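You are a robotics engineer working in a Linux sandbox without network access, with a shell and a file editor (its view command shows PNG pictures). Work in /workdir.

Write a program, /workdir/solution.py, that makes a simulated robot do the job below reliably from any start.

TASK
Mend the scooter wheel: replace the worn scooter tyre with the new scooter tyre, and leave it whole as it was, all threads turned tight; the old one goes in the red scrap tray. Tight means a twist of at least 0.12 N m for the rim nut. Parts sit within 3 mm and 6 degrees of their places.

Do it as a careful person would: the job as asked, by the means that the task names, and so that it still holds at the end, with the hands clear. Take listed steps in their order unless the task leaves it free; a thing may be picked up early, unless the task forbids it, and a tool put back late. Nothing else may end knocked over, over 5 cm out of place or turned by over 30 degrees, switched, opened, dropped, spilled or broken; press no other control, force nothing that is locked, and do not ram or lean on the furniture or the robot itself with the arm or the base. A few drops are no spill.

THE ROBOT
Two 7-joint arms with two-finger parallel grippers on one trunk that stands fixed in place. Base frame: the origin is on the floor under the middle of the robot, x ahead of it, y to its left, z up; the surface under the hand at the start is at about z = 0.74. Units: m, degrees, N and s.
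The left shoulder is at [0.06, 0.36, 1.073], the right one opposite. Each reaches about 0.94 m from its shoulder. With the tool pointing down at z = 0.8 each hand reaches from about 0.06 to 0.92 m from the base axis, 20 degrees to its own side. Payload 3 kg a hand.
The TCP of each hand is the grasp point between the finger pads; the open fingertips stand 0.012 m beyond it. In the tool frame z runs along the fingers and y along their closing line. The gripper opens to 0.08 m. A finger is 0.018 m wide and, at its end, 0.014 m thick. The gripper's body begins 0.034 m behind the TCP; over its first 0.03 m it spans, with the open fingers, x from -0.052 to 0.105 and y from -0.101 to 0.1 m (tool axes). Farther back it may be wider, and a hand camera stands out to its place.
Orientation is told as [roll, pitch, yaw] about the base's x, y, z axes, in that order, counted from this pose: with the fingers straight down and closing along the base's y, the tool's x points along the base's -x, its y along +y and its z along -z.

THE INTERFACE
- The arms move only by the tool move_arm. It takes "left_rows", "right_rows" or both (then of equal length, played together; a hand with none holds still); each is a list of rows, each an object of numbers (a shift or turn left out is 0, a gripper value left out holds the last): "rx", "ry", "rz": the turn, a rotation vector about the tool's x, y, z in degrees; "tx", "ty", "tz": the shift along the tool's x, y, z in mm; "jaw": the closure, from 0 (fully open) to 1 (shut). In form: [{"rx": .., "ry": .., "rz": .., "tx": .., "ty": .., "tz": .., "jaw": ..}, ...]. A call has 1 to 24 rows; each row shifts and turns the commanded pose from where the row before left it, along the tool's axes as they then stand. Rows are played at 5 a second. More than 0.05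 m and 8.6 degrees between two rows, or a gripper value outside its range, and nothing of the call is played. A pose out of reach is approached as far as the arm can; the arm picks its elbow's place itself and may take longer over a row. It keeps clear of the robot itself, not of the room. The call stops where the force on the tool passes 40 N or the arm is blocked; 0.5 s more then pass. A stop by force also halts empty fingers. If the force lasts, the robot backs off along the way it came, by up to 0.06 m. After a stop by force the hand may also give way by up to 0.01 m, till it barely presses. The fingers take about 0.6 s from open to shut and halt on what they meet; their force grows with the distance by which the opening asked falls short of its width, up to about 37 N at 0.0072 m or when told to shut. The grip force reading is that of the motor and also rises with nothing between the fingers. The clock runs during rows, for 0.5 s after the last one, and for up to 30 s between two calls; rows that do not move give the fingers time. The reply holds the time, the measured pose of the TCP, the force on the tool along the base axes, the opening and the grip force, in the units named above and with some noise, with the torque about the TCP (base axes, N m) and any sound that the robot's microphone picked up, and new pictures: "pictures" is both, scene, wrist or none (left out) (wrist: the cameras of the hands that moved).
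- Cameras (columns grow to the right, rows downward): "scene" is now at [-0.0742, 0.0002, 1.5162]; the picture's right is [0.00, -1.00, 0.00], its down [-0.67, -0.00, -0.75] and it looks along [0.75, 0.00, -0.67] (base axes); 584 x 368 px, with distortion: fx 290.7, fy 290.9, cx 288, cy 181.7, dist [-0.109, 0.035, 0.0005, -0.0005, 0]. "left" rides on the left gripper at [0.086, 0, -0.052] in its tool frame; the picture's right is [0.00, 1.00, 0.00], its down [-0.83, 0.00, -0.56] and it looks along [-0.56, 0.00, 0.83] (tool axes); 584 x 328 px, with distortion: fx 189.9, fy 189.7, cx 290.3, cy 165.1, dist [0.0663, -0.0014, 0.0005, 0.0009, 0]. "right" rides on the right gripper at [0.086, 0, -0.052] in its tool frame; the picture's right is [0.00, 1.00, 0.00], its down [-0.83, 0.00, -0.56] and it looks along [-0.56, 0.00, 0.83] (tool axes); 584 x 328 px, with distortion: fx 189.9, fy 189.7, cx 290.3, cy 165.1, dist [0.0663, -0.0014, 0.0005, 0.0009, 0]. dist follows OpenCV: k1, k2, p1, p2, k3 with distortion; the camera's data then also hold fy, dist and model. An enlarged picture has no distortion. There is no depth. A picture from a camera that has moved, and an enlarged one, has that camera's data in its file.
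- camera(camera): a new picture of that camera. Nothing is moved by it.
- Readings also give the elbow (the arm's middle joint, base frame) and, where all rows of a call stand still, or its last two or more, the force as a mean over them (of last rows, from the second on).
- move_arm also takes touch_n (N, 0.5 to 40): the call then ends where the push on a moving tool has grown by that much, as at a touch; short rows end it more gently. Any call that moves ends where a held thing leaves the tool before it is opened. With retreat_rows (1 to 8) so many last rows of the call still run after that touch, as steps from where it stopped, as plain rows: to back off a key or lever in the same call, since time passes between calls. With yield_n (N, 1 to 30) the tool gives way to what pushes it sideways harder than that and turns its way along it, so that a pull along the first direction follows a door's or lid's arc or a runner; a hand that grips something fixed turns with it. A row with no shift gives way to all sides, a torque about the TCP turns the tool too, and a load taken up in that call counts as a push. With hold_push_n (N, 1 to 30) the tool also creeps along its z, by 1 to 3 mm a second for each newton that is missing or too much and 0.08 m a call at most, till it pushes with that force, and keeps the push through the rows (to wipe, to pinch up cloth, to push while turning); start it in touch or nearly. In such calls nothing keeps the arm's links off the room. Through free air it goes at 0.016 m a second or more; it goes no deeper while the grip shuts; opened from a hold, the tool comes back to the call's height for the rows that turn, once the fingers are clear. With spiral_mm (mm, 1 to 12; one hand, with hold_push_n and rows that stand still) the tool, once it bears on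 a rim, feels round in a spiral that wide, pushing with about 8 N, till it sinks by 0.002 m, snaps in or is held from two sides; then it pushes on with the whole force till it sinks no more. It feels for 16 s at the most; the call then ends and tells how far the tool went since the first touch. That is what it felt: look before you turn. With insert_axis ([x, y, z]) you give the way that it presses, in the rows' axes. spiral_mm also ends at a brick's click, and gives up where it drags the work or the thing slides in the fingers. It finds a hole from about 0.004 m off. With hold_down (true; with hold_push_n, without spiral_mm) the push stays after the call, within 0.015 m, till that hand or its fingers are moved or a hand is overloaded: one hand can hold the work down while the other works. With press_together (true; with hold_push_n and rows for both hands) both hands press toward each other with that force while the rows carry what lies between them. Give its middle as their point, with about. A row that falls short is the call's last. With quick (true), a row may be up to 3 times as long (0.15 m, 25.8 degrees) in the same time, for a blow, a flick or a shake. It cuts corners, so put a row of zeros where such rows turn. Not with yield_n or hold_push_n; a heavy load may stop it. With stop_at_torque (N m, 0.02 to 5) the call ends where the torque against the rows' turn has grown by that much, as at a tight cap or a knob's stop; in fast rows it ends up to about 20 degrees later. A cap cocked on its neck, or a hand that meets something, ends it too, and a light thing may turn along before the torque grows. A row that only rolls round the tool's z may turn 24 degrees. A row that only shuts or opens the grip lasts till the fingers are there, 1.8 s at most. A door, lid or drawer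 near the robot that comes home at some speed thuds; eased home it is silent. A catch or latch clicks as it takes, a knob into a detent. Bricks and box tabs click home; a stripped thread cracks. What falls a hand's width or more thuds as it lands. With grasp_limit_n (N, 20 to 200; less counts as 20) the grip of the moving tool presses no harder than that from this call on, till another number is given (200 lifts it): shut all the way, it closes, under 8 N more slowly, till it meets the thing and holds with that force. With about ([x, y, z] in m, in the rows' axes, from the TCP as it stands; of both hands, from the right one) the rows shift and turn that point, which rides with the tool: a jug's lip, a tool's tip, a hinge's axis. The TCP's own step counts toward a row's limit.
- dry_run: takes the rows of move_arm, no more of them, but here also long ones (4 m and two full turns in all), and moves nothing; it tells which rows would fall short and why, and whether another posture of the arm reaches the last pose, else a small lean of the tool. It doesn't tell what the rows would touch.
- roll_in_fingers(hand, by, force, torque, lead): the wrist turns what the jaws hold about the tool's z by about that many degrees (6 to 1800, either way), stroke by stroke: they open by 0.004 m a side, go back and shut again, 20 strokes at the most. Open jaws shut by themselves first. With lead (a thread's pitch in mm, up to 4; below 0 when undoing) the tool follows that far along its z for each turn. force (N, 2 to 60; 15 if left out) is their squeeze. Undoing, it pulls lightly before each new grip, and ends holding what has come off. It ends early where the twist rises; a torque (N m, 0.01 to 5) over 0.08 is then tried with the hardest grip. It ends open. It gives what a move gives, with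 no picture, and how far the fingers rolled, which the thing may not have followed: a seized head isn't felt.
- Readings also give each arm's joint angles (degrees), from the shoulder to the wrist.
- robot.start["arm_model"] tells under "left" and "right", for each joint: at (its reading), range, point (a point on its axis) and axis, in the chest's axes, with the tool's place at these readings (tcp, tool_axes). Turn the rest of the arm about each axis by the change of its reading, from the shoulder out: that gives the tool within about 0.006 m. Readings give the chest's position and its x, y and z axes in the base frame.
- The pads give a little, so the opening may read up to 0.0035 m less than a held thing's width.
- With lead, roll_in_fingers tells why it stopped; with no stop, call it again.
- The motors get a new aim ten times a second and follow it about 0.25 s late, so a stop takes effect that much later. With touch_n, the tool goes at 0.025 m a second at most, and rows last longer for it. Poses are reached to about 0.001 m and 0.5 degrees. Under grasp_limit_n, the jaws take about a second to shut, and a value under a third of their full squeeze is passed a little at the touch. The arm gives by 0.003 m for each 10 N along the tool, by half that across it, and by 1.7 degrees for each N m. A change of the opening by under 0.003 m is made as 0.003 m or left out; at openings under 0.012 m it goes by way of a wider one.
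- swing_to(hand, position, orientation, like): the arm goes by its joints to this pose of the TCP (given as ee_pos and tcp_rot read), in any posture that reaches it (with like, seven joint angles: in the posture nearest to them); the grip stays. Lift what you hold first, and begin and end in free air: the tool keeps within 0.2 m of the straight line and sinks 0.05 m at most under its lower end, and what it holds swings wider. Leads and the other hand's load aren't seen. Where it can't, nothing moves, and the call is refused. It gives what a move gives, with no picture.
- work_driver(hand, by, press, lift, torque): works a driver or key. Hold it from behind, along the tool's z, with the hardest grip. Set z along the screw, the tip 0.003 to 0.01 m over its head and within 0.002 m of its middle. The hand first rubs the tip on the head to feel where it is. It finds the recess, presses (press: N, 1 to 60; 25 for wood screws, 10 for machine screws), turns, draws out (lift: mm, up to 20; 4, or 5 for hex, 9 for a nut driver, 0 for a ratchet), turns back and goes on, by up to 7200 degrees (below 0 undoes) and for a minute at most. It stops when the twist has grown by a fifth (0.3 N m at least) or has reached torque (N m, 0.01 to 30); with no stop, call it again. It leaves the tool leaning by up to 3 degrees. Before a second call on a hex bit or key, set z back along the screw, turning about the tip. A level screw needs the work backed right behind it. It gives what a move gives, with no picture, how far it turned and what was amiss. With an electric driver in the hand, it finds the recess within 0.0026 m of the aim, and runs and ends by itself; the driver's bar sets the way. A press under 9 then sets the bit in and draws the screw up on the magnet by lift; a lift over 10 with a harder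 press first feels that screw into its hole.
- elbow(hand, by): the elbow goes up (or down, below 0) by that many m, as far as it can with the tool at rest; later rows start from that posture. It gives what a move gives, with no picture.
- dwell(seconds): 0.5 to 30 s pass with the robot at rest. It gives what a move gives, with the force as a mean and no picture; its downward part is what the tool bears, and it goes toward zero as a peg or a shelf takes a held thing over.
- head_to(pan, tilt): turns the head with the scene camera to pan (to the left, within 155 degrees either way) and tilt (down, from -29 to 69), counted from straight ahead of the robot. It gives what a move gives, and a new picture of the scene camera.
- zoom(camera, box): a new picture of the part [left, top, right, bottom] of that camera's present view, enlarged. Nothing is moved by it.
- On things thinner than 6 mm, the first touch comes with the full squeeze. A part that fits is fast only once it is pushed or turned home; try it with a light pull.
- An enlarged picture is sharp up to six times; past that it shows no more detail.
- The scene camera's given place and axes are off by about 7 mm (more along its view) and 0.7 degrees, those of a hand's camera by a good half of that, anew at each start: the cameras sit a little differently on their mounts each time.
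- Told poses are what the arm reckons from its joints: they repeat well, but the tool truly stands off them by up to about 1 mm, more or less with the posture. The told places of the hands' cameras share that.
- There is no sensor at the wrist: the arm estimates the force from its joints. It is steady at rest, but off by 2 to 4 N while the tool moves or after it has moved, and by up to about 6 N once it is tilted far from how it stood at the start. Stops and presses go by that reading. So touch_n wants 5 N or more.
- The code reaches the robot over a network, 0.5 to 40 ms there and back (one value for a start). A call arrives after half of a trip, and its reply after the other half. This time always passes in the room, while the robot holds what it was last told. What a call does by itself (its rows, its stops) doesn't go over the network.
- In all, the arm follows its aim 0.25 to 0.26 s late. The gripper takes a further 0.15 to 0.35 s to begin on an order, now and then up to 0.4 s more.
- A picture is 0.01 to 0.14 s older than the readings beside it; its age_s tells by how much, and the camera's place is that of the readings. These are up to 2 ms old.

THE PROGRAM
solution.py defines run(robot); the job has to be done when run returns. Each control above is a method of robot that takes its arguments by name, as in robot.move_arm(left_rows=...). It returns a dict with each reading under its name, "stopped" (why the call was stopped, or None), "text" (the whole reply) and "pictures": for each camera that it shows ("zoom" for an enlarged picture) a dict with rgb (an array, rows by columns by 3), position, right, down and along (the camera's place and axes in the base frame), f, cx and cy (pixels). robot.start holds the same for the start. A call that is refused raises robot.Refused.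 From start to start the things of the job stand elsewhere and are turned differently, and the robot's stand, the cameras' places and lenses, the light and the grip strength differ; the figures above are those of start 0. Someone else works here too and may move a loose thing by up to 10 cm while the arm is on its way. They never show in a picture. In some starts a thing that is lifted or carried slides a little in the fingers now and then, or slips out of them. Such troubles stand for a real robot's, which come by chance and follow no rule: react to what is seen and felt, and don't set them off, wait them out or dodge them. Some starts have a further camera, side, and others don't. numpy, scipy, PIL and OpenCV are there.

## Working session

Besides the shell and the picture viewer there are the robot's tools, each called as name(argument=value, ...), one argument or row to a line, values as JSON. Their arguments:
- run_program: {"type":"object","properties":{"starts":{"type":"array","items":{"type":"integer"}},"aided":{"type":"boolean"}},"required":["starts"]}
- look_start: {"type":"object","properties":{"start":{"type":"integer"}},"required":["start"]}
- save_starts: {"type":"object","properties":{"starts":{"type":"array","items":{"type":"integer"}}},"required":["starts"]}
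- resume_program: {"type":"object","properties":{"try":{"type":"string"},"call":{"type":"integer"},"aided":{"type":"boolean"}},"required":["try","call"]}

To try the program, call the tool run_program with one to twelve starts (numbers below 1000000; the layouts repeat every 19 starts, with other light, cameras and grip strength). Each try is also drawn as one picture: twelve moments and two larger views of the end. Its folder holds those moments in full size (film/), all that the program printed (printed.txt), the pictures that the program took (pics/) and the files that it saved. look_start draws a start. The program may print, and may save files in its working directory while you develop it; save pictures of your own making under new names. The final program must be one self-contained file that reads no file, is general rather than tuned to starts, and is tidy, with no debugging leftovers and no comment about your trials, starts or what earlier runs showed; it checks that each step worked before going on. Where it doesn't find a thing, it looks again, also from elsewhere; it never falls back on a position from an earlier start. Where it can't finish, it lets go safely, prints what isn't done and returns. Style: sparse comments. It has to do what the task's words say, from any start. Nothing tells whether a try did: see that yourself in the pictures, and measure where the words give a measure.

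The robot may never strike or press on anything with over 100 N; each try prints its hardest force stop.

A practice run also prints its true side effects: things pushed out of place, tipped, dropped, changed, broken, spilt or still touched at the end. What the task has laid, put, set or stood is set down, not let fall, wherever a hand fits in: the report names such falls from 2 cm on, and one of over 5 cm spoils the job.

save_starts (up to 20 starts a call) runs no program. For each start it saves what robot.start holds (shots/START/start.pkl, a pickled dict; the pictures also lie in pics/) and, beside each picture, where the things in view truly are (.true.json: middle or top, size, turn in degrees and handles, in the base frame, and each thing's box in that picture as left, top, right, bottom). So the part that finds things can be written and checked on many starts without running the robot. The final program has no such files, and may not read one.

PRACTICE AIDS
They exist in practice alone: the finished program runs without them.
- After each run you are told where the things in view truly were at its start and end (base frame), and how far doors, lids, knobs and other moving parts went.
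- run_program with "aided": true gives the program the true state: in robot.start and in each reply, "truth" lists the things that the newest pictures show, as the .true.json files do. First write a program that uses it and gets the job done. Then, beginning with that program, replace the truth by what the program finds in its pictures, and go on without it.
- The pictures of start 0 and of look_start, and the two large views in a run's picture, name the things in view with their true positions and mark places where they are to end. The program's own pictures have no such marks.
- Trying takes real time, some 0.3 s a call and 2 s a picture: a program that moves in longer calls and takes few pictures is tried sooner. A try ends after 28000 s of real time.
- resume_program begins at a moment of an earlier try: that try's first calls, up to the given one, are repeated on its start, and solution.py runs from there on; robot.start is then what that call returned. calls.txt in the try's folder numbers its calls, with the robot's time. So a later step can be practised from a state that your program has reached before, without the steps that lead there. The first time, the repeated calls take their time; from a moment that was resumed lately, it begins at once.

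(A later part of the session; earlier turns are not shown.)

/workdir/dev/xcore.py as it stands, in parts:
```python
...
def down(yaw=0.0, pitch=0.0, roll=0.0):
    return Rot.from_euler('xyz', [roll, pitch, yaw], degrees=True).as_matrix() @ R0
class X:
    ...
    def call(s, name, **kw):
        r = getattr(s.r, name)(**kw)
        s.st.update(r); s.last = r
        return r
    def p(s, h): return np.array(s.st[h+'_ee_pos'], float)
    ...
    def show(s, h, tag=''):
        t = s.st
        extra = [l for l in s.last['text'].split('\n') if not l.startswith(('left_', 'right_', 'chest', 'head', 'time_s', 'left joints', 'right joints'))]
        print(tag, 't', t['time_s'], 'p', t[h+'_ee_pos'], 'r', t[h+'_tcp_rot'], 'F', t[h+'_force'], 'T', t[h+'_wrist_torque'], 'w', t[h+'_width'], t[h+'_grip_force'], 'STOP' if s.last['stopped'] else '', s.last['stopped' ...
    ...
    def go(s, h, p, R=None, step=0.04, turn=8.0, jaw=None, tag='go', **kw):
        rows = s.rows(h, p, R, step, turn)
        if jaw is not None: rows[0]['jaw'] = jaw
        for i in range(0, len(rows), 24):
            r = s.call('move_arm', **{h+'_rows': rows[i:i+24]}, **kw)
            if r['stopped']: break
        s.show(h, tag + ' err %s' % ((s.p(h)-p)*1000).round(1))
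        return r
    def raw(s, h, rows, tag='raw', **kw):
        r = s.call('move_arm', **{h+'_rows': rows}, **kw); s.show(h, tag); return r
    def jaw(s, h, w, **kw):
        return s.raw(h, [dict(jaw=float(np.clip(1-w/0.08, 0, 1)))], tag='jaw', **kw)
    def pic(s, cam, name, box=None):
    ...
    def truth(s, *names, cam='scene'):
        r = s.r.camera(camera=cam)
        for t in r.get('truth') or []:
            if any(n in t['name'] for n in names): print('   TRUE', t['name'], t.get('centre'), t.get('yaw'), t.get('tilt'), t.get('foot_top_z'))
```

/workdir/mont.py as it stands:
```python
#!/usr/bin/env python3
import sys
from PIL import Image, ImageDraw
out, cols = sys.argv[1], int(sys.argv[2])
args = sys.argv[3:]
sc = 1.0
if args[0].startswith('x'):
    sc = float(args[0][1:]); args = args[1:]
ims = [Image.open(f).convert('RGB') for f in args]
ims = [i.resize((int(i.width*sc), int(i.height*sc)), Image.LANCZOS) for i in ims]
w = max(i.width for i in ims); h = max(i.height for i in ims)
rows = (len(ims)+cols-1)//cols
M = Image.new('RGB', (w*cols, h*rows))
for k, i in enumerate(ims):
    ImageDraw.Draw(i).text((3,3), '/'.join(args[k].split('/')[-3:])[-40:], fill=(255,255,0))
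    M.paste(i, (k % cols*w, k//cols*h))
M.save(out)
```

resume_program(
  try="003_start0",
  call=29,
  aided=true,
)

```text
start 0: the program ran to its end; ended at 254 s after 26 calls; force stops 0; side effects: sw nut2 is still touched; picture: runs/004_start0/film.png
truly, at the start (base frame, m): new scooter tyre middle [0.746, 0.354, 0.765], turned 102.0 degrees; outer rim half middle [0.74, 0.03, 0.822], turned -90.0 degrees; wheel trim middle [0.74, 0.03, 0.852], turned -90.0 degrees; worn scooter tyre middle [0.74, 0.03, 0.795], turned -90.0 degrees; red scrap tray top [0.8, -0.3, 0.744], turned -90.0 degrees
truly, at the end (base frame, m): new scooter tyre middle [0.746, 0.354, 0.765], turned 102.0 degrees; outer rim half middle [0.74, 0.03, 0.822], turned -90.0 degrees; rim nut middle [0.764, 0.006, 0.836], turned -90.0 degrees; rim nut middle [0.764, 0.054, 0.836], turned -90.0 degrees; rim nut middle [0.716, 0.054, 0.878], turned -88.0 degrees; rim nut middle [0.716, 0.006, 0.836], turned -90.0 degrees; wheel trim middle [0.61, 0.16, 0.762], turned -90.0 degrees; worn scooter tyre middle [0.74, 0.03, 0.795], turned -90.0 degrees; red scrap tray top [0.8, -0.3, 0.744], turned -90.0 degrees; leaflet middle [1.068, 0.156, 0.873], turned -100.0 degrees; scrap tray middle [0.8, -0.3, 0.754], turned -90.0 degrees
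0 0 [0.825, 0.847]
   TRUE rim nut [0.716, 0.006, 0.836] -90.0 0 [0.825, 0.847]
roll t 116.2 p [0.7154, 0.0539, 0.8506] r [0.3, 0.4, -0.2] F [0.6, -0.4, 2.1] T [-0.1, 0.04, 0.09] w 0.0248 0.0   ['fingers rolled: -360.0', 'strokes: 4']
   TRUE rim nut [0.764, 0.006, 0.836] -90.0 0 [0.825, 0.847]
   TRUE rim nut [0.764, 0.054, 0.836] -90.0 0 [0.825, 0.847]
   TRUE rim nut [0.716, 0.054, 0.838] -90.0 0 [0.827, 0.849]
   TRUE rim nut [0.716, 0.006, 0.836] -90.0 0 [0.825, 0.847]
roll t 150.1 p [0.7167, 0.0539, 0.8527] r [0.3, 0.8, 0.6] F [1.4, 0.6, -0.6] T [-0.25, 0.12, 0.05] w 0.0248 0.1   ['fingers rolled: -360.0', 'strokes: 4']
   TRUE rim nut [0.764, 0.006, 0.836] -90.0 0 [0.825, 0.847]
   TRUE rim nut [0.764, 0.054, 0.836] -90.0 0 [0.825, 0.847]
   TRUE rim nut [0.716, 0.054, 0.839] -89.0 0 [0.828, 0.85]
   TRUE rim nut [0.716, 0.006, 0.836] -90.0 0 [0.825, 0.847]
roll t 184.9 p [0.7158, 0.0541, 0.8543] r [0.1, 1.3, 1.0] F [0.5, -0.3, -0.2] T [-0.13, 0.03, 0.03] w 0.0248 0.0   ['fingers rolled: -360.0', 'strokes: 4']
   TRUE rim nut [0.764, 0.006, 0.836] -90.0 0 [0.825, 0.847]
   TRUE rim nut [0.764, 0.054, 0.836] -90.0 0 [0.825, 0.847]
   TRUE rim nut [0.716, 0.054, 0.84] -89.0 0 [0.829, 0.851]
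   TRUE rim nut [0.716, 0.006, 0.836] -90.0 0 [0.825, 0.847]
roll t 219.9 p [0.7159, 0.0542, 0.8549] r [-0.2, 1.6, 1.5] F [-0.1, -0.1, 0.6] T [-0.09, -0.05, 0.02] w 0.0248 0.1   ['fingers rolled: -360.0', 'strokes: 4']
   TRUE rim nut [0.764, 0.006, 0.836] -90.0 0 [0.825, 0.847]
   TRUE rim nut [0.764, 0.054, 0.836] -90.0 0 [0.825, 0.847]
   TRUE rim nut [0.716, 0.054, 0.841] -89.0 0 [0.83, 0.852]
   TRUE rim nut [0.716, 0.006, 0.836] -90.0 0 [0.825, 0.847]
roll t 251.9 p [0.716, 0.054, 0.8613] r [-0.5, 1.7, 1.5] F [-0.3, 1.0, -0.9] T [-0.27, 0.0, 0.02] w 0.0145 24.9 STOP it has come off its thread and is still held ['fingers rolled: -360.0', 'strokes: 4', 'stopped: it has come off its thread and is still held']
   TRUE rim nut [0.764, 0.006, 0.836] -90.0 0 [0.825, 0.847]
   TRUE rim nut [0.764, 0.054, 0.836] -90.0 0 [0.825, 0.847]
   TRUE rim nut [0.716, 0.054, 0.848] -88.0 0 [0.837, 0.859]
   TRUE rim nut [0.716, 0.006, 0.836] -90.0 0 [0.825, 0.847]
go err [-0.4  0.2 -0.2] t 253.4 p [0.7156, 0.0542, 0.8911] r [-0.5, 1.7, 1.5] F [0.7, 0.0, 1.0] T [-0.06, 0.11, -0.01] w 0.0145 24.8   
   TRUE rim nut [0.764, 0.006, 0.836] -90.0 0 [0.825, 0.847]
   TRUE rim nut [0.716, 0.054, 0.878] -88.0 0 [0.867, 0.889]
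   TRUE rim nut [0.716, 0.006, 0.836] -90.0 0 [0.825, 0.847]
```

```bash
cd /workdir; d=runs/004_start0; grep -v "0.764\|0.006, 0.836" $d/printed.txt | head -8| cut -c1-260; ./mont.py /tmp/m.png 2 $d/b[017].png $d/c0.png
```

```text
go err [0.2 0.  0. ] t 36.8 p [0.7162, 0.054, 0.88] r [-0.1, 0.1, -0.5] F [0.4, 1.1, 0.5] T [-0.14, -0.06, 0.09] w 0.0257 0.0   
go err [-0.2 -0.6  0.1] t 38.3 p [0.7158, 0.0534, 0.8491] r [-0.1, 0.1, 0.0] F [0.5, 0.1, 2.0] T [-0.13, 0.0, 0.05] w 0.0257 0.0   
roll t 81.1 p [0.7158, 0.0538, 0.8495] r [0.3, 0.0, -0.7] F [0.7, 0.3, 2.0] T [-0.15, 0.13, 0.09] w 0.0248 0.0   ['fingers rolled: -360.0', 'strokes: 5']
   TRUE rim nut [0.716, 0.054, 0.836] -91.0 0 [0.825, 0.847]
roll t 116.2 p [0.7154, 0.0539, 0.8506] r [0.3, 0.4, -0.2] F [0.6, -0.4, 2.1] T [-0.1, 0.04, 0.09] w 0.0248 0.0   ['fingers rolled: -360.0', 'strokes: 4']
   TRUE rim nut [0.716, 0.054, 0.838] -90.0 0 [0.827, 0.849]
roll t 150.1 p [0.7167, 0.0539, 0.8527] r [0.3, 0.8, 0.6] F [1.4, 0.6, -0.6] T [-0.25, 0.12, 0.05] w 0.0248 0.1   ['fingers rolled: -360.0', 'strokes: 4']
   TRUE rim nut [0.716, 0.054, 0.839] -89.0 0 [0.828, 0.85]
```

View /tmp/m.png

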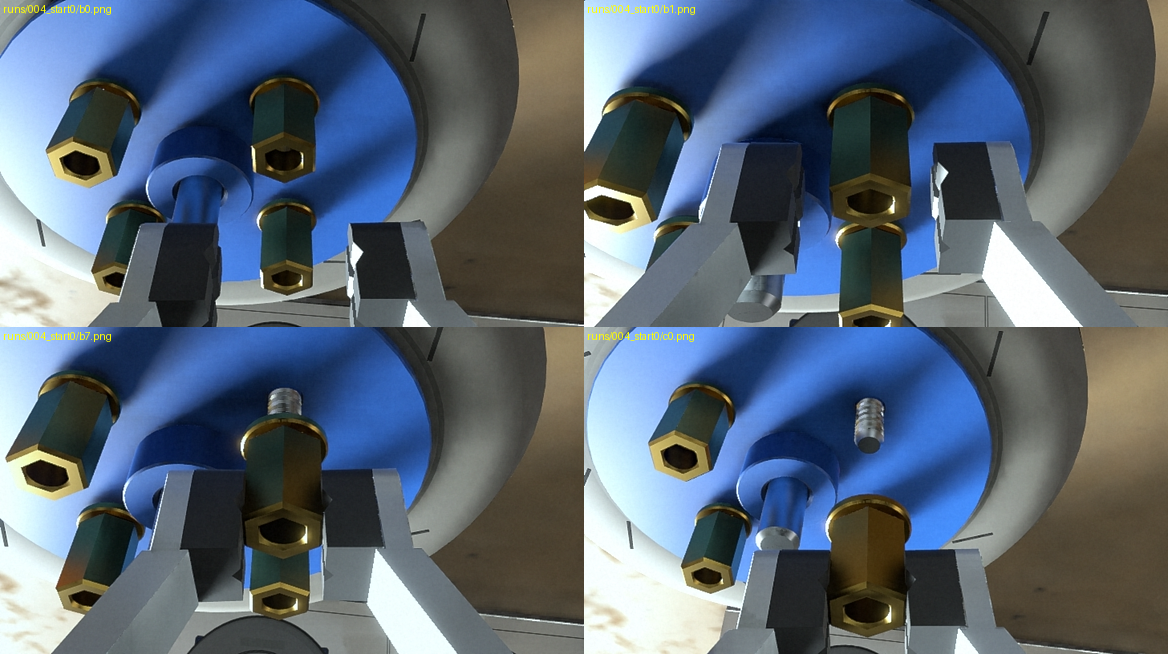

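```bash
cd /workdir; tail -4 runs/004_start0/calls.txt; 
cat > dev/e3.py <<'EOF'
def run(robot):
    x = X(robot); h='left'
    t0=time.time()
    x.call('dwell', seconds=0.5)
    N = np.array([0.716,0.006,0])
    x.go(h, N+[0,0,0.88], down(-90), jaw=1-0.023/0.08)
    x.go(h, N+[0,0,0.88], down(-179.9))
    print(x.st['left_joint angles'])
    x.pic(h,'b0')
    x.go(h, N+[0,0,0.849], down(-179.9), step=0.01)
    x.pic(h,'b1',[200,180,380,300])
    x.pic('scene','s0',[230,125,340,205])
    op=1-0.022/0.08
    for i in range(11):
        x.raw(h,[dict(jaw=1.0)]+[dict(rz=-24.0)]*10,tag='undo',grasp_limit_n=25)
        if i==0: x.pic('scene','s1',[230,125,340,205])
        if i>=7:
            x.raw(h,[dict(tz=-3.0),{},{}],tag='  pull')
            x.raw(h,[dict(tz=3.0),{},{}],tag='  back')
            x.truth('nut',cam=h)
        x.raw(h,[dict(jaw=op),dict(tz=-0.667)]+[dict(rz=24.0)]*10,tag=' ret')
    print('real',time.time()-t0)
    x.truth('nut',cam=h)
    x.pic(h,'b2',[200,180,380,300])
    x.raw(h,[dict(rz=-24.0)]*10,tag=' ret')
    for i in range(12):
        r=x.raw(h,[dict(jaw=1.0),dict(tz=0.667)]+[dict(rz=24.0)]*10,tag='do',stop_at_torque=0.15)
        x.truth('nut',cam=h)
        if r['stopped']: break
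        x.raw(h,[dict(jaw=op)]+[dict(rz=-24.0)]*10,tag=' ret')
    x.jaw(h,0.022)
    x.truth('nut',cam=h)
    x.pic(h,'b3',[200,180,380,300])
    print('real',time.time()-t0)
EOF
cat dev/xcore.py dev/e3.py > solution.py
```

```text
52 252.0 s zoom
53 253.4 s move_arm
54 253.4 s zoom
55 253.5 s camera
```

resume_program(
  try="003_start0",
  call=29,
  aided=true,
)

```text
start 0: the program ran to its end; ended at 152 s after 56 calls; force stops 0; side effects: none; picture: runs/005_start0/film.png
truly, at the start (base frame, m): new scooter tyre middle [0.746, 0.354, 0.765], turned 102.0 degrees; outer rim half middle [0.74, 0.03, 0.822], turned -90.0 degrees; wheel trim middle [0.74, 0.03, 0.852], turned -90.0 degrees; worn scooter tyre middle [0.74, 0.03, 0.795], turned -90.0 degrees; red scrap tray top [0.8, -0.3, 0.744], turned -90.0 degrees
truly, at the end (base frame, m): new scooter tyre middle [0.746, 0.354, 0.765], turned 102.0 degrees; outer rim half middle [0.74, 0.03, 0.822], turned -90.0 degrees; rim nut middle [0.764, 0.006, 0.836], turned -90.0 degrees; rim nut middle [0.764, 0.054, 0.836], turned -90.0 degrees; rim nut middle [0.716, 0.054, 0.835], turned -90.0 degrees; rim nut middle [0.716, 0.006, 0.842], turned -159.0 degrees; wheel trim middle [0.61, 0.16, 0.762], turned -90.0 degrees; worn scooter tyre middle [0.74, 0.03, 0.795], turned -90.0 degrees; red scrap tray top [0.8, -0.3, 0.744], turned -90.0 degrees; scrap tray middle [0.8, -0.3, 0.754], turned -90.0 degrees; leaflet middle [1.068, 0.156, 0.873], turned -100.0 degrees
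.824, 0.846]
   TRUE rim nut [0.716, 0.006, 0.843] 30.0 0 [0.832, 0.855]
 ret t 128.3 p [0.7163, 0.0059, 0.8566] r [-0.2, -0.2, 180.0] F [0.5, 0.1, 0.6] T [-0.11, 0.04, 0.11] w 0.0218 0.1   
real 92.30810022354126
   TRUE rim nut [0.764, 0.006, 0.836] -90.0 0 [0.825, 0.847]
   TRUE rim nut [0.764, 0.054, 0.836] -90.0 0 [0.825, 0.847]
   TRUE rim nut [0.716, 0.054, 0.835] -90.0 0 [0.824, 0.846]
   TRUE rim nut [0.716, 0.006, 0.843] 30.0 0 [0.832, 0.854]
 ret t 131.0 p [0.7176, 0.0076, 0.8571] r [0.1, 0.0, 60.5] F [0.6, -0.2, -0.2] T [-0.13, 0.05, -0.01] w 0.0218 0.1   
do t 136.5 p [0.7156, 0.0059, 0.856] r [-0.2, -0.1, -179.9] F [-1.9, -1.3, 0.7] T [-0.12, 0.02, 0.1] w 0.0149 19.5   
   TRUE rim nut [0.764, 0.006, 0.836] -90.0 0 [0.825, 0.847]
   TRUE rim nut [0.764, 0.054, 0.836] -90.0 0 [0.825, 0.847]
   TRUE rim nut [0.716, 0.054, 0.835] -90.0 0 [0.824, 0.846]
   TRUE rim nut [0.716, 0.006, 0.843] 150.0 0 [0.832, 0.854]
 ret t 139.7 p [0.7166, 0.0063, 0.8562] r [0.3, 0.0, 60.7] F [-0.4, -0.3, 1.0] T [-0.09, -0.04, 0.1] w 0.0218 0.0   
do t 143.8 p [0.7153, 0.006, 0.8553] r [-0.1, -0.2, 180.0] F [-1.6, -2.0, 0.4] T [0.02, 0.04, 0.04] w 0.0149 19.6   
   TRUE rim nut [0.764, 0.006, 0.836] -90.0 0 [0.825, 0.847]
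   TRUE rim nut [0.764, 0.054, 0.836] -90.0 0 [0.825, 0.847]
   TRUE rim nut [0.716, 0.054, 0.835] -90.0 0 [0.824, 0.846]
   TRUE rim nut [0.716, 0.006, 0.842] -90.0 0 [0.831, 0.853]
 ret t 147.0 p [0.7161, 0.0062, 0.855] r [0.2, 0.3, 60.5] F [-0.4, -1.0, 1.6] T [0.03, 0.03, -0.02] w 0.0218 0.1   
do t 150.6 p [0.7167, 0.0058, 0.8553] r [0.1, 0.2, -8.8] F [1.9, -0.1, 1.8] T [-0.24, 0.12, 0.13] w 0.0149 21.9 STOP stopped in row 6 (left hand): the torque grew by the amount asked; the commanded pose is now the measured one ['stopped in row 6 (left hand): the torque grew by the amount asked; the commanded pose is now the measured one']
   TRUE rim nut [0.764, 0.006, 0.836] -90.0 0 [0.825, 0.847]
   TRUE rim nut [0.764, 0.054, 0.836] -90.0 0 [0.825, 0.847]
   TRUE rim nut [0.716, 0.054, 0.835] -90.0 0 [0.824, 0.846]
   TRUE rim nut [0.716, 0.006, 0.842] -159.0 0 [0.831, 0.853]
jaw t 151.7 p [0.7167, 0.0058, 0.8552] r [0.1, 0.2, -8.8] F [1.2, 0.1, 1.5] T [-0.21, 0.16, 0.11] w 0.0218 0.0   
   TRUE rim nut [0.764, 0.006, 0.836] -90.0 0 [0.825, 0.847]
   TRUE rim nut [0.764, 0.054, 0.836] -90.0 0 [0.825, 0.847]
   TRUE rim nut [0.716, 0.054, 0.835] -90.0 0 [0.824, 0.846]
   TRUE rim nut [0.716, 0.006, 0.842] -159.0 0 [0.831, 0.853]
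real 112.47165870666504
```

```bash
cd /workdir; d=runs/005_start0; grep -v "0.764\|0.054, 0.83" $d/printed.txt | cut -c1-260; ./mont.py /tmp/m.png 3 $d/b[0123].png $d/s?.png
```

```text
go err [ 0.3  0.3 -0.5] t 38.4 p [0.7163, 0.0063, 0.8795] r [-0.1, -0.2, -90.4] F [0.0, 1.4, 1.4] T [-0.2, 0.03, -0.01] w 0.0228 0.0   
go err [-0.5 -0.3 -0.8] t 41.4 p [0.7155, 0.0057, 0.8792] r [-0.1, 0.3, -180.0] F [0.7, 0.6, 1.4] T [-0.14, 0.05, 0.03] w 0.0228 0.2   
[1.8, 55.7, 39.8, 73.5, -36.5, 63.2, -134.7]
go err [0.5 0.4 0.5] t 42.8 p [0.7165, 0.0064, 0.8495] r [-0.1, -0.1, -179.8] F [0.9, -0.2, 1.6] T [-0.07, 0.02, 0.13] w 0.0228 0.1   
undo t 46.2 p [0.7159, 0.0056, 0.8505] r [0.2, 0.0, 60.7] F [-2.8, -0.7, 2.3] T [-0.21, 0.18, -0.06] w 0.0149 19.0   
 ret t 50.2 p [0.7163, 0.0062, 0.8499] r [-0.3, 0.0, 179.9] F [0.1, 0.0, 0.1] T [-0.1, 0.04, 0.0] w 0.0218 0.0   
undo t 53.7 p [0.7161, 0.0059, 0.8509] r [0.2, 0.2, 60.6] F [-6.1, 0.1, 2.2] T [-0.26, -0.2, 0.0] w 0.0149 21.9   
 ret t 57.6 p [0.7169, 0.0068, 0.8509] r [-0.1, -0.2, -179.7] F [0.9, 0.6, 1.7] T [-0.2, 0.08, 0.11] w 0.0218 0.0   
undo t 61.1 p [0.7158, 0.0053, 0.8517] r [0.1, 0.1, 60.5] F [-3.5, 0.3, 2.7] T [-0.19, 0.03, 0.03] w 0.0149 22.0   
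 ret t 64.7 p [0.7169, 0.0061, 0.8509] r [-0.2, 0.0, -179.9] F [1.5, 0.8, 0.8] T [-0.2, 0.18, 0.01] w 0.0218 0.0   
undo t 68.0 p [0.7156, 0.0051, 0.852] r [0.1, 0.1, 60.7] F [-3.1, 1.6, 1.8] T [-0.42, 0.13, 0.12] w 0.0149 19.9   
 ret t 71.7 p [0.717, 0.0064, 0.8525] r [-0.2, 0.0, 179.7] F [0.0, -0.2, 1.0] T [-0.12, 0.02, 0.04] w 0.0218 0.0   
undo t 74.8 p [0.7157, 0.0052, 0.8529] r [0.1, 0.2, 60.7] F [-3.4, 0.6, 2.8] T [-0.16, 0.12, 0.08] w 0.0149 22.3   
 ret t 78.6 p [0.7164, 0.0066, 0.8528] r [-0.2, 0.0, 179.9] F [-0.3, 0.6, 1.2] T [-0.14, 0.02, 0.01] w 0.0218 0.1   
undo t 81.9 p [0.7159, 0.0056, 0.8536] r [0.1, 0.2, 60.8] F [-4.0, -1.4, 3.6] T [-0.06, 0.06, 0.03] w 0.0149 19.5   
 ret t 85.4 p [0.7168, 0.0067, 0.8537] r [-0.3, 0.0, -179.9] F [0.0, 0.7, 2.1] T [-0.13, 0.06, 0.08] w 0.0218 0.1   
undo t 88.9 p [0.7157, 0.0054, 0.8543] r [0.1, 0.3, 60.4] F [-1.3, -0.9, 2.1] T [-0.1, 0.17, 0.02] w 0.0149 19.3   
 ret t 92.5 p [0.717, 0.0069, 0.8545] r [0.0, -0.1, 179.8] F [0.3, 0.0, 0.7] T [-0.13, 0.04, 0.06] w 0.0218 0.1   
undo t 95.9 p [0.7158, 0.0054, 0.8547] r [0.1, 0.1, 60.6] F [-4.1, 0.3, 3.4] T [-0.2, 0.05, -0.01] w 0.0149 19.5   
  pull t 97.0 p [0.7158, 0.0054, 0.8547] r [0.1, 0.1, 60.8] F [-1.5, -0.9, -2.2] T [-0.28, 0.11, -0.02] w 0.0149 19.7   
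  back t 98.1 p [0.7158, 0.0054, 0.8547] r [0.1, 0.1, 60.8] F [-3.6, 0.3, 2.7] T [-0.24, 0.16, -0.02] w 0.0149 19.7   
   TRUE rim nut [0.716, 0.006, 0.843] 31.0 0 [0.832, 0.854]
 ret t 101.7 p [0.716, 0.0064, 0.8553] r [-0.3, 0.1, 180.0] F [0.4, 0.6, 0.2] T [-0.15, 0.09, 0.06] w 0.0218 0.0   
undo t 105.2 p [0.7165, 0.0062, 0.8556] r [0.3, 0.1, 60.6] F [-2.8, -1.8, 2.2] T [-0.12, 0.18, -0.03] w 0.0149 21.8   
  pull t 106.3 p [0.7163, 0.006, 0.8578] r [0.3, -0.1, 60.2] F [0.0, -1.3, -0.2] T [-0.05, 0.06, 0.1] w 0.0149 21.9   
  back t 107.4 p [0.7165, 0.006, 0.8555] r [0.3, -0.1, 60.1] F [0.6, 0.2, 2.4] T [-0.2, 0.17, 0.07] w 0.0149 22.0   
   TRUE rim nut [0.716, 0.006, 0.843] -90.0 0 [0.832, 0.855]
 ret t 110.8 p [0.7157, 0.0064, 0.8551] r [-0.1, -0.2, 179.7] F [0.7, 0.0, 0.7] T [-0.19, 0.07, 0.09] w 0.0218 0.0   
undo t 114.1 p [0.7161, 0.0057, 0.8559] r [0.2, 0.2, 60.4] F [1.0, -1.4, 1.1] T [-0.02, 0.19, 0.09] w 0.0149 22.4   
  pull t 115.2 p [0.7163, 0.0061, 0.8589] r [0.2, 0.1, 60.2] F [0.7, -0.6, 0.8] T [-0.01, 0.06, 0.06] w 0.0149 22.4   
  back t 116.3 p [0.7163, 0.0059, 0.856] r [0.2, 0.2, 60.2] F [-1.9, -0.3, 1.8] T [-0.24, 0.14, 0.11] w 0.0149 22.0   
   TRUE rim nut [0.716, 0.006, 0.843] 150.0 1 [0.832, 0.855]
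 ret t 119.7 p [0.7169, 0.0066, 0.856] r [-0.2, 0.0, 179.6] F [0.4, 0.7, 1.1] T [-0.29, -0.07, -0.04] w 0.0218 0.1   
undo t 122.8 p [0.7161, 0.0059, 0.8562] r [0.1, 0.1, 60.4] F [1.1, 0.8, 2.1] T [-0.23, 0.16, 0.03] w 0.0149 19.4   
  pull t 123.9 p [0.7165, 0.0061, 0.8593] r [0.3, 0.2, 60.1] F [-1.1, 0.5, 0.7] T [-0.34, 0.21, -0.06] w 0.0149 19.6   
  back t 125.0 p [0.7165, 0.006, 0.8561] r [0.1, 0.1, 60.2] F [0.1, -0.9, 1.1] T [-0.1, 0.15, 0.0] w 0.0149 19.2   
   TRUE rim nut [0.716, 0.006, 0.843] 30.0 0 [0.832, 0.855]
 ret t 128.3 p [0.7163, 0.0059, 0.8566] r [-0.2, -0.2, 180.0] F [0.5, 0.1, 0.6] T [-0.11, 0.04, 0.11] w 0.0218 0.1   
real 92.30810022354126
   TRUE rim nut [0.716, 0.006, 0.843] 30.0 0 [0.832, 0.854]
 ret t 131.0 p [0.7176, 0.0076, 0.8571] r [0.1, 0.0, 60.5] F [0.6, -0.2, -0.2] T [-0.13, 0.05, -0.01] w 0.0218 0.1   
do t 136.5 p [0.7156, 0.0059, 0.856] r [-0.2, -0.1, -179.9] F [-1.9, -1.3, 0.7] T [-0.12, 0.02, 0.1] w 0.0149 19.5   
   TRUE rim nut [0.716, 0.006, 0.843] 150.0 0 [0.832, 0.854]
 ret t 139.7 p [0.7166, 0.0063, 0.8562] r [0.3, 0.0, 60.7] F [-0.4, -0.3, 1.0] T [-0.09, -0.04, 0.1] w 0.0218 0.0   
do t 143.8 p [0.7153, 0.006, 0.8553] r [-0.1, -0.2, 180.0] F [-1.6, -2.0, 0.4] T [0.02, 0.04, 0.04] w 0.0149 19.6   
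   TRUE rim nut [0.716, 0.006, 0.842] -90.0 0 [0.831, 0.853]
 ret t 147.0 p [0.7161, 0.0062, 0.855] r [0.2, 0.3, 60.5] F [-0.4, -1.0, 1.6] T [0.03, 0.03, -0.02] w 0.0218 0.1   
do t 150.6 p [0.7167, 0.0058, 0.8553] r [0.1, 0.2, -8.8] F [1.9, -0.1, 1.8] T [-0.24, 0.12, 0.13] w 0.0149 21.9 STOP stopped in row 6 (left hand): the torque grew by the amount asked; the commanded pose is now the measured one ['stopped in row 6 (left hand): t
   TRUE rim nut [0.716, 0.006, 0.842] -159.0 0 [0.831, 0.853]
jaw t 151.7 p [0.7167, 0.0058, 0.8552] r [0.1, 0.2, -8.8] F [1.2, 0.1, 1.5] T [-0.21, 0.16, 0.11] w 0.0218 0.0   
   TRUE rim nut [0.716, 0.006, 0.842] -159.0 0 [0.831, 0.853]
real 112.47165870666504
```

View /tmp/m.png

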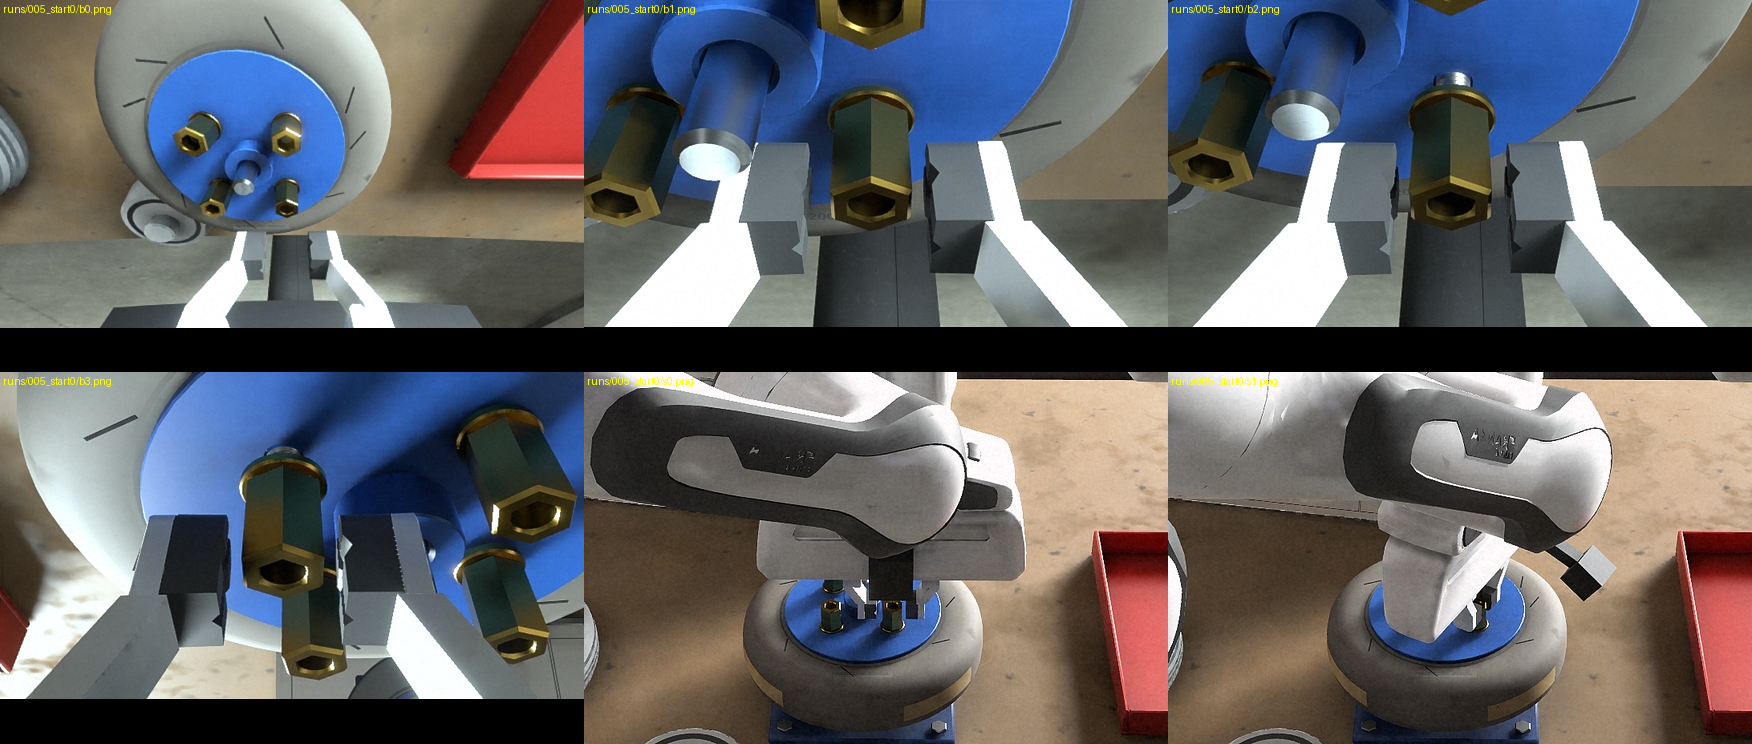

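```bash
cd /workdir; tail -3 runs/005_start0/calls.txt; 
cat >> dev/xcore.py <<'EOF'
    def near(s, name, p, cam, rad=0.02):
        r = s.r.camera(camera=cam)
        for t in r.get('truth') or []:
            if name in t['name'] and 'centre' in t and np.linalg.norm(np.array(t['centre'][:2])-p[:2])<rad: print('   TRUE', t['name'], t.get('centre'), t.get('yaw'), t.get('tilt'), t.get('foot_top_z'))
EOF
cat > dev/e4.py <<'EOF'
def run(robot):
    x = X(robot); h='left'
    x.call('dwell', seconds=0.5)
    N = np.array([0.716,0.006,0])
    x.go(h, N+[0,0,0.8545], down(-9))
    for i in range(3):
        r=x.call('roll_in_fingers', hand=h, by=1800, lead=1.25, force=25, torque=0.2)
        x.show(h,'roll'); x.near('nut',N,h)
        if r['stopped']: break
    x.pic(h,'b2',[200,180,380,300])
EOF
cat dev/xcore.py dev/e4.py > solution.py
```

```text
83 151.7 s move_arm
84 151.7 s camera
85 151.7 s zoom
```

resume_program(
  try="005_start0",
  call=83,
  aided=true,
)

```text
start 0: the program ran to its end; ended at 274 s after 7 calls; force stops 0; side effects: none; picture: runs/006_start0/film.png
truly, at the start (base frame, m): new scooter tyre middle [0.746, 0.354, 0.765], turned 102.0 degrees; outer rim half middle [0.74, 0.03, 0.822], turned -90.0 degrees; wheel trim middle [0.74, 0.03, 0.852], turned -90.0 degrees; worn scooter tyre middle [0.74, 0.03, 0.795], turned -90.0 degrees; red scrap tray top [0.8, -0.3, 0.744], turned -90.0 degrees
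truly, at the end (base frame, m): new scooter tyre middle [0.746, 0.354, 0.765], turned 102.0 degrees; outer rim half middle [0.74, 0.03, 0.822], turned -90.0 degrees; rim nut middle [0.764, 0.006, 0.836], turned -90.0 degrees; rim nut middle [0.764, 0.054, 0.836], turned -90.0 degrees; rim nut middle [0.716, 0.054, 0.835], turned -90.0 degrees; rim nut middle [0.716, 0.006, 0.836], turned 14.0 degrees; wheel trim middle [0.61, 0.16, 0.762], turned -90.0 degrees; worn scooter tyre middle [0.74, 0.03, 0.795], turned -90.0 degrees; red scrap tray top [0.8, -0.3, 0.744], turned -90.0 degrees; scrap tray middle [0.8, -0.3, 0.754], turned -90.0 degrees; leaflet middle [1.068, 0.156, 0.873], turned -100.0 degrees
go err [ 0.7 -0.2 -0.4] t 153.4 p [0.7167, 0.0058, 0.8541] r [0.1, 0.2, -9.3] F [-0.7, 1.9, 0.5] T [-0.33, 0.01, 0.09] w 0.0218 0.1   
roll t 218.8 p [0.7158, 0.0059, 0.8504] r [-0.5, 0.4, 119.9] F [1.0, 0.3, 1.9] T [-0.16, 0.17, 0.09] w 0.0248 0.2   ['fingers rolled: 1130.0', 'strokes: 7']
   TRUE rim nut [0.716, 0.006, 0.838] 150.0 0 [0.827, 0.849]
roll t 274.3 p [0.7158, 0.006, 0.8488] r [0.4, 0.3, -80.3] F [1.0, 0.2, 1.2] T [-0.1, 0.02, -0.02] w 0.0248 0.0 STOP the twist at the wrist rose to the torque asked for ['fingers rolled: 492.0', 'strokes: 6', 'stopped: the twist at the wrist rose to the torque asked for']
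   TRUE rim nut [0.716, 0.006, 0.836] 14.0 0 [0.825, 0.847]
```

```bash
cd /workdir; tail -5 runs/006_start0/calls.txt
```

```text
86 218.8 s roll_in_fingers
87 218.8 s camera
88 274.3 s roll_in_fingers
89 274.3 s camera
90 274.4 s zoom
```

```bash
cd /workdir; 
cat > dev/e5.py <<'EOF'
def run(robot):
    x = X(robot); h='left'
    x.call('dwell', seconds=0.5)
    N = np.array([0.716,0.006,0])
    x.go(h, N+[0,0,0.849], down(44))
    x.raw(h,[dict(jaw=1.0),{},{}],grasp_limit_n=200)
    def st(a):
        r=x.call('move_arm',left_rows=[dict(rz=a),{},{},{}],pictures='wrist')
        t=[t for t in r['truth'] if 'nut' in t['name'] and np.linalg.norm(np.array(t['centre'][:2])-N[:2])<0.01]
        print(a, r['left_tcp_rot'][2], 'Tz',r['left_wrist_torque'][2], 'w',r['left_width'],r['left_grip_force'], [(q['yaw'],q['foot_top_z']) for q in t], r.get('heard'), r['stopped'])
    for i in range(14): st(3.0)
    for i in range(4): st(-3.0)
    for i in range(8): st(-8.0)
    for i in range(14): st(8.0)
    x.pic(h,'b2',[200,180,380,300])
EOF
cat dev/xcore.py dev/e5.py > solution.py
```

```text
(no output)
```

resume_program(
  try="006_start0",
  call=88,
  aided=true,
)

```text
start 0: the program ran to its end; ended at 334 s after 44 calls; force stops 0; side effects: sw nut3 is still touched; picture: runs/007_start0/film.png
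truly, at the start (base frame, m): new scooter tyre middle [0.746, 0.354, 0.765], turned 102.0 degrees; outer rim half middle [0.74, 0.03, 0.822], turned -90.0 degrees; wheel trim middle [0.74, 0.03, 0.852], turned -90.0 degrees; worn scooter tyre middle [0.74, 0.03, 0.795], turned -90.0 degrees; red scrap tray top [0.8, -0.3, 0.744], turned -90.0 degrees
truly, at the end (base frame, m): new scooter tyre middle [0.746, 0.354, 0.765], turned 102.0 degrees; outer rim half middle [0.74, 0.03, 0.822], turned -90.0 degrees; rim nut middle [0.764, 0.006, 0.836], turned -90.0 degrees; rim nut middle [0.764, 0.054, 0.836], turned -90.0 degrees; rim nut middle [0.716, 0.054, 0.835], turned -90.0 degrees; rim nut middle [0.716, 0.006, 0.836], turned 14.0 degrees; wheel trim middle [0.61, 0.16, 0.762], turned -90.0 degrees; worn scooter tyre middle [0.74, 0.03, 0.795], turned -90.0 degrees; red scrap tray top [0.8, -0.3, 0.744], turned -90.0 degrees; scrap tray middle [0.8, -0.3, 0.754], turned -90.0 degrees; leaflet middle [1.068, 0.156, 0.873], turned -100.0 degrees
w 0.0152 37.0 [(14.0, [0.825, 0.847])] None None
3.0 32.7 Tz 0.52 w 0.0155 37.4 [(14.0, [0.825, 0.847])] None None
3.0 29.6 Tz 0.39 w 0.0158 36.6 [(14.0, [0.825, 0.847])] None None
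3.0 26.4 Tz 0.37 w 0.0158 37.3 [(14.0, [0.825, 0.847])] None None
3.0 23.3 Tz 0.37 w 0.0162 37.0 [(14.0, [0.825, 0.847])] None None
3.0 20.5 Tz 0.35 w 0.0162 37.3 [(14.0, [0.825, 0.847])] None None
3.0 17.4 Tz 0.2 w 0.0165 37.3 [(14.0, [0.825, 0.847])] None None
3.0 14.1 Tz 0.15 w 0.0165 36.8 [(14.0, [0.825, 0.847])] None None
3.0 11.1 Tz 0.24 w 0.0165 36.8 [(14.0, [0.825, 0.847])] None None
3.0 8.2 Tz 0.15 w 0.0162 36.9 [(14.0, [0.825, 0.847])] None None
3.0 5.2 Tz 0.03 w 0.0162 37.1 [(14.0, [0.825, 0.847])] None None
3.0 2.0 Tz 0.08 w 0.0158 36.9 [(14.0, [0.825, 0.847])] None None
-3.0 4.7 Tz -0.06 w 0.0158 37.1 [(17.0, [0.825, 0.847])] None None
-3.0 7.9 Tz -0.02 w 0.0158 37.3 [(20.0, [0.825, 0.847])] None None
-3.0 10.7 Tz -0.06 w 0.0158 36.6 [(23.0, [0.825, 0.847])] None None
-3.0 13.6 Tz 0.02 w 0.0158 36.7 [(26.0, [0.825, 0.847])] None None
-8.0 22.0 Tz 0.04 w 0.0158 36.7 [(34.0, [0.825, 0.847])] None None
-8.0 29.9 Tz 0.12 w 0.0158 36.9 [(42.0, [0.825, 0.847])] None None
-8.0 38.1 Tz 0.09 w 0.0158 37.2 [(50.0, [0.825, 0.847])] None None
-8.0 45.8 Tz -0.04 w 0.0158 36.6 [(58.0, [0.825, 0.847])] None None
-8.0 53.9 Tz 0.13 w 0.0158 36.8 [(66.0, [0.825, 0.847])] None None
-8.0 62.1 Tz 0.2 w 0.0158 36.9 [(75.0, [0.825, 0.847])] None None
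-8.0 69.9 Tz 0.1 w 0.0158 36.7 [(82.0, [0.825, 0.847])] None None
-8.0 78.1 Tz 0.14 w 0.0158 37.0 [(91.0, [0.825, 0.847])] None None
8.0 70.0 Tz 0.13 w 0.0158 37.5 [(83.0, [0.825, 0.847])] None None
8.0 62.1 Tz 0.02 w 0.0158 37.4 [(75.0, [0.825, 0.847])] None None
8.0 54.2 Tz 0.05 w 0.0158 37.2 [(67.0, [0.825, 0.847])] None None
8.0 46.1 Tz 0.0 w 0.0158 37.0 [(59.0, [0.825, 0.847])] None None
8.0 38.3 Tz 0.2 w 0.0158 36.8 [(52.0, [0.825, 0.847])] None None
8.0 29.9 Tz 0.07 w 0.0158 37.1 [(44.0, [0.825, 0.847])] None None
8.0 22.2 Tz 0.11 w 0.0145 36.9 [(54.0, [0.825, 0.847])] None None
8.0 14.0 Tz 0.07 w 0.0145 36.7 [(46.0, [0.825, 0.847])] None None
8.0 6.2 Tz -0.01 w 0.0145 36.8 [(38.0, [0.825, 0.847])] None None
8.0 -1.9 Tz 0.04 w 0.0145 37.5 [(30.0, [0.825, 0.847])] None None
8.0 -9.8 Tz 0.15 w 0.0145 37.9 [(22.0, [0.825, 0.847])] None None
8.0 -17.5 Tz 0.32 w 0.0145 37.2 [(14.0, [0.825, 0.847])] None None
8.0 -25.6 Tz 0.41 w 0.0152 37.6 [(14.0, [0.825, 0.847])] None None
8.0 -33.7 Tz 0.28 w 0.0158 37.2 [(14.0, [0.825, 0.847])] None None
```

```bash
cd /workdir; head -16 runs/007_start0/printed.txt
```

```text
go err [-0.1 -0.3  0. ] t 279.2 p [0.7159, 0.0057, 0.849] r [-0.1, 0.0, 43.9] F [0.9, -1.3, 1.0] T [-0.07, 0.1, 0.06] w 0.0248 0.1   
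raw t 280.7 p [0.7158, 0.0058, 0.849] r [-0.1, 0.0, 44.0] F [-0.3, -0.6, 0.8] T [-0.08, 0.03, 0.05] w 0.0145 36.6   
3.0 41.8 Tz 0.39 w 0.0145 37.1 [(14.0, [0.825, 0.847])] None None
3.0 38.7 Tz 0.46 w 0.0149 37.2 [(14.0, [0.825, 0.847])] None None
3.0 35.7 Tz 0.38 w 0.0152 37.0 [(14.0, [0.825, 0.847])] None None
3.0 32.7 Tz 0.52 w 0.0155 37.4 [(14.0, [0.825, 0.847])] None None
3.0 29.6 Tz 0.39 w 0.0158 36.6 [(14.0, [0.825, 0.847])] None None
3.0 26.4 Tz 0.37 w 0.0158 37.3 [(14.0, [0.825, 0.847])] None None
3.0 23.3 Tz 0.37 w 0.0162 37.0 [(14.0, [0.825, 0.847])] None None
3.0 20.5 Tz 0.35 w 0.0162 37.3 [(14.0, [0.825, 0.847])] None None
3.0 17.4 Tz 0.2 w 0.0165 37.3 [(14.0, [0.825, 0.847])] None None
3.0 14.1 Tz 0.15 w 0.0165 36.8 [(14.0, [0.825, 0.847])] None None
3.0 11.1 Tz 0.24 w 0.0165 36.8 [(14.0, [0.825, 0.847])] None None
3.0 8.2 Tz 0.15 w 0.0162 36.9 [(14.0, [0.825, 0.847])] None None
3.0 5.2 Tz 0.03 w 0.0162 37.1 [(14.0, [0.825, 0.847])] None None
3.0 2.0 Tz 0.08 w 0.0158 36.9 [(14.0, [0.825, 0.847])] None None
```

```bash
cd /workdir; 
cat > dev/e6.py <<'EOF'
def run(robot):
    x = X(robot); h='left'
    x.call('dwell', seconds=0.5)
    W = np.array([0.74,0.03,0])
    op=1-0.022/0.08
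    parks=[(-0.14,-0.10),(-0.14,-0.15),(-0.095,-0.14),(-0.15,0.0)]
    for k,(a,b) in enumerate([(1,-1),(1,1),(-1,1),(-1,-1)]):
        N = W+[0.024*a,0.024*b,0]
        x.go(h, N+[0,0,0.885], down(-90), jaw=op)
        x.go(h, N+[0,0,0.885], down(-179.9))
        x.pic(h,'n%d_a'%k)
        x.go(h, N+[0,0,0.849], down(-179.9), step=0.01)
        for i in range(10):
            x.call('move_arm',left_rows=[dict(jaw=1.0)]+[dict(rz=-24.0)]*10+([{},dict(jaw=op),dict(tz=-0.83)]+[dict(rz=24.0)]*10 if i<9 else []),grasp_limit_n=30)
        x.show(h,'undone')
        x.go(h, N+[0,0,0.885], step=0.005, touch_n=8)
        x.near('nut',N,h)
        x.pic(h,'n%d_b'%k,[200,180,380,300])
        P=W+[*parks[k],0]
        x.go(h, P+[0,0,0.885], down(0))
        x.pic(h,'n%d_c'%k)
        x.go(h, P+[0,0,0.775], down(0), step=0.02)
        x.go(h, P+[0,0,0.755], down(0), step=0.002, touch_n=5)
        x.jaw(h,0.03)
        x.go(h, P+[0,0,0.80], down(0), step=0.02)
        x.pic(h,'n%d_d'%k); x.near('nut',P,h)
        x.pic(h,'n%d_e'%k,[200,120,380,240])
        x.go(h, P+[0,0,0.885], down(0))
    x.go(h, W+[0,0,0.885], down(0), jaw=1-0.05/0.08)
    x.pic(h,'r0'); x.pic(h,'r0z',[180,90,400,230])
    x.go(h, W+[0,0,0.885], down(-80))
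    x.pic(h,'r1z',[180,90,400,230])
    x.go(h, W+[0,0,0.885], down(0))
    x.go(h, W+[0,0,0.838], down(0), step=0.01)
    x.jaw(h,0,grasp_limit_n=200)
    x.pic(h,'r2')
    x.go(h, W+[0,0,0.895], down(0), step=0.005)
    x.pic(h,'r3'); x.truth('rim half',cam=h)
    P=W+[-0.125,0.46,0]
    x.go(h, P+[0,0,0.895], down(0))
    x.go(h, P+[0,0,0.78], down(0), step=0.02)
    x.go(h, P+[0,0,0.76], down(0), step=0.002, touch_n=5)
    x.jaw(h,0.06)
    x.go(h, P+[0,0,0.83], down(0), step=0.02)
    x.pic(h,'r4'); x.pic(h,'r4z',[180,90,400,230]); x.truth('rim half',cam=h)
    x.go(h, P+[0,0,0.95], down(0))
    x.pic('scene','s0'); x.pic('scene','s1',[250,145,320,205]); x.pic('scene','s2',[160,130,400,260])
    x.go(h, W+[0,0,0.885], down(0))
    x.pic(h,'t0'); x.pic(h,'t0z',[180,90,400,230])
    x.go(h, W+[0,0,0.885], down(-80))
    x.pic(h,'t1'); x.pic(h,'t1z',[180,90,400,230])
    x.go(h, W+[0,0,0.885], down(0))
EOF
cat dev/xcore.py dev/e6.py > solution.py
```

```text
(no output)
```

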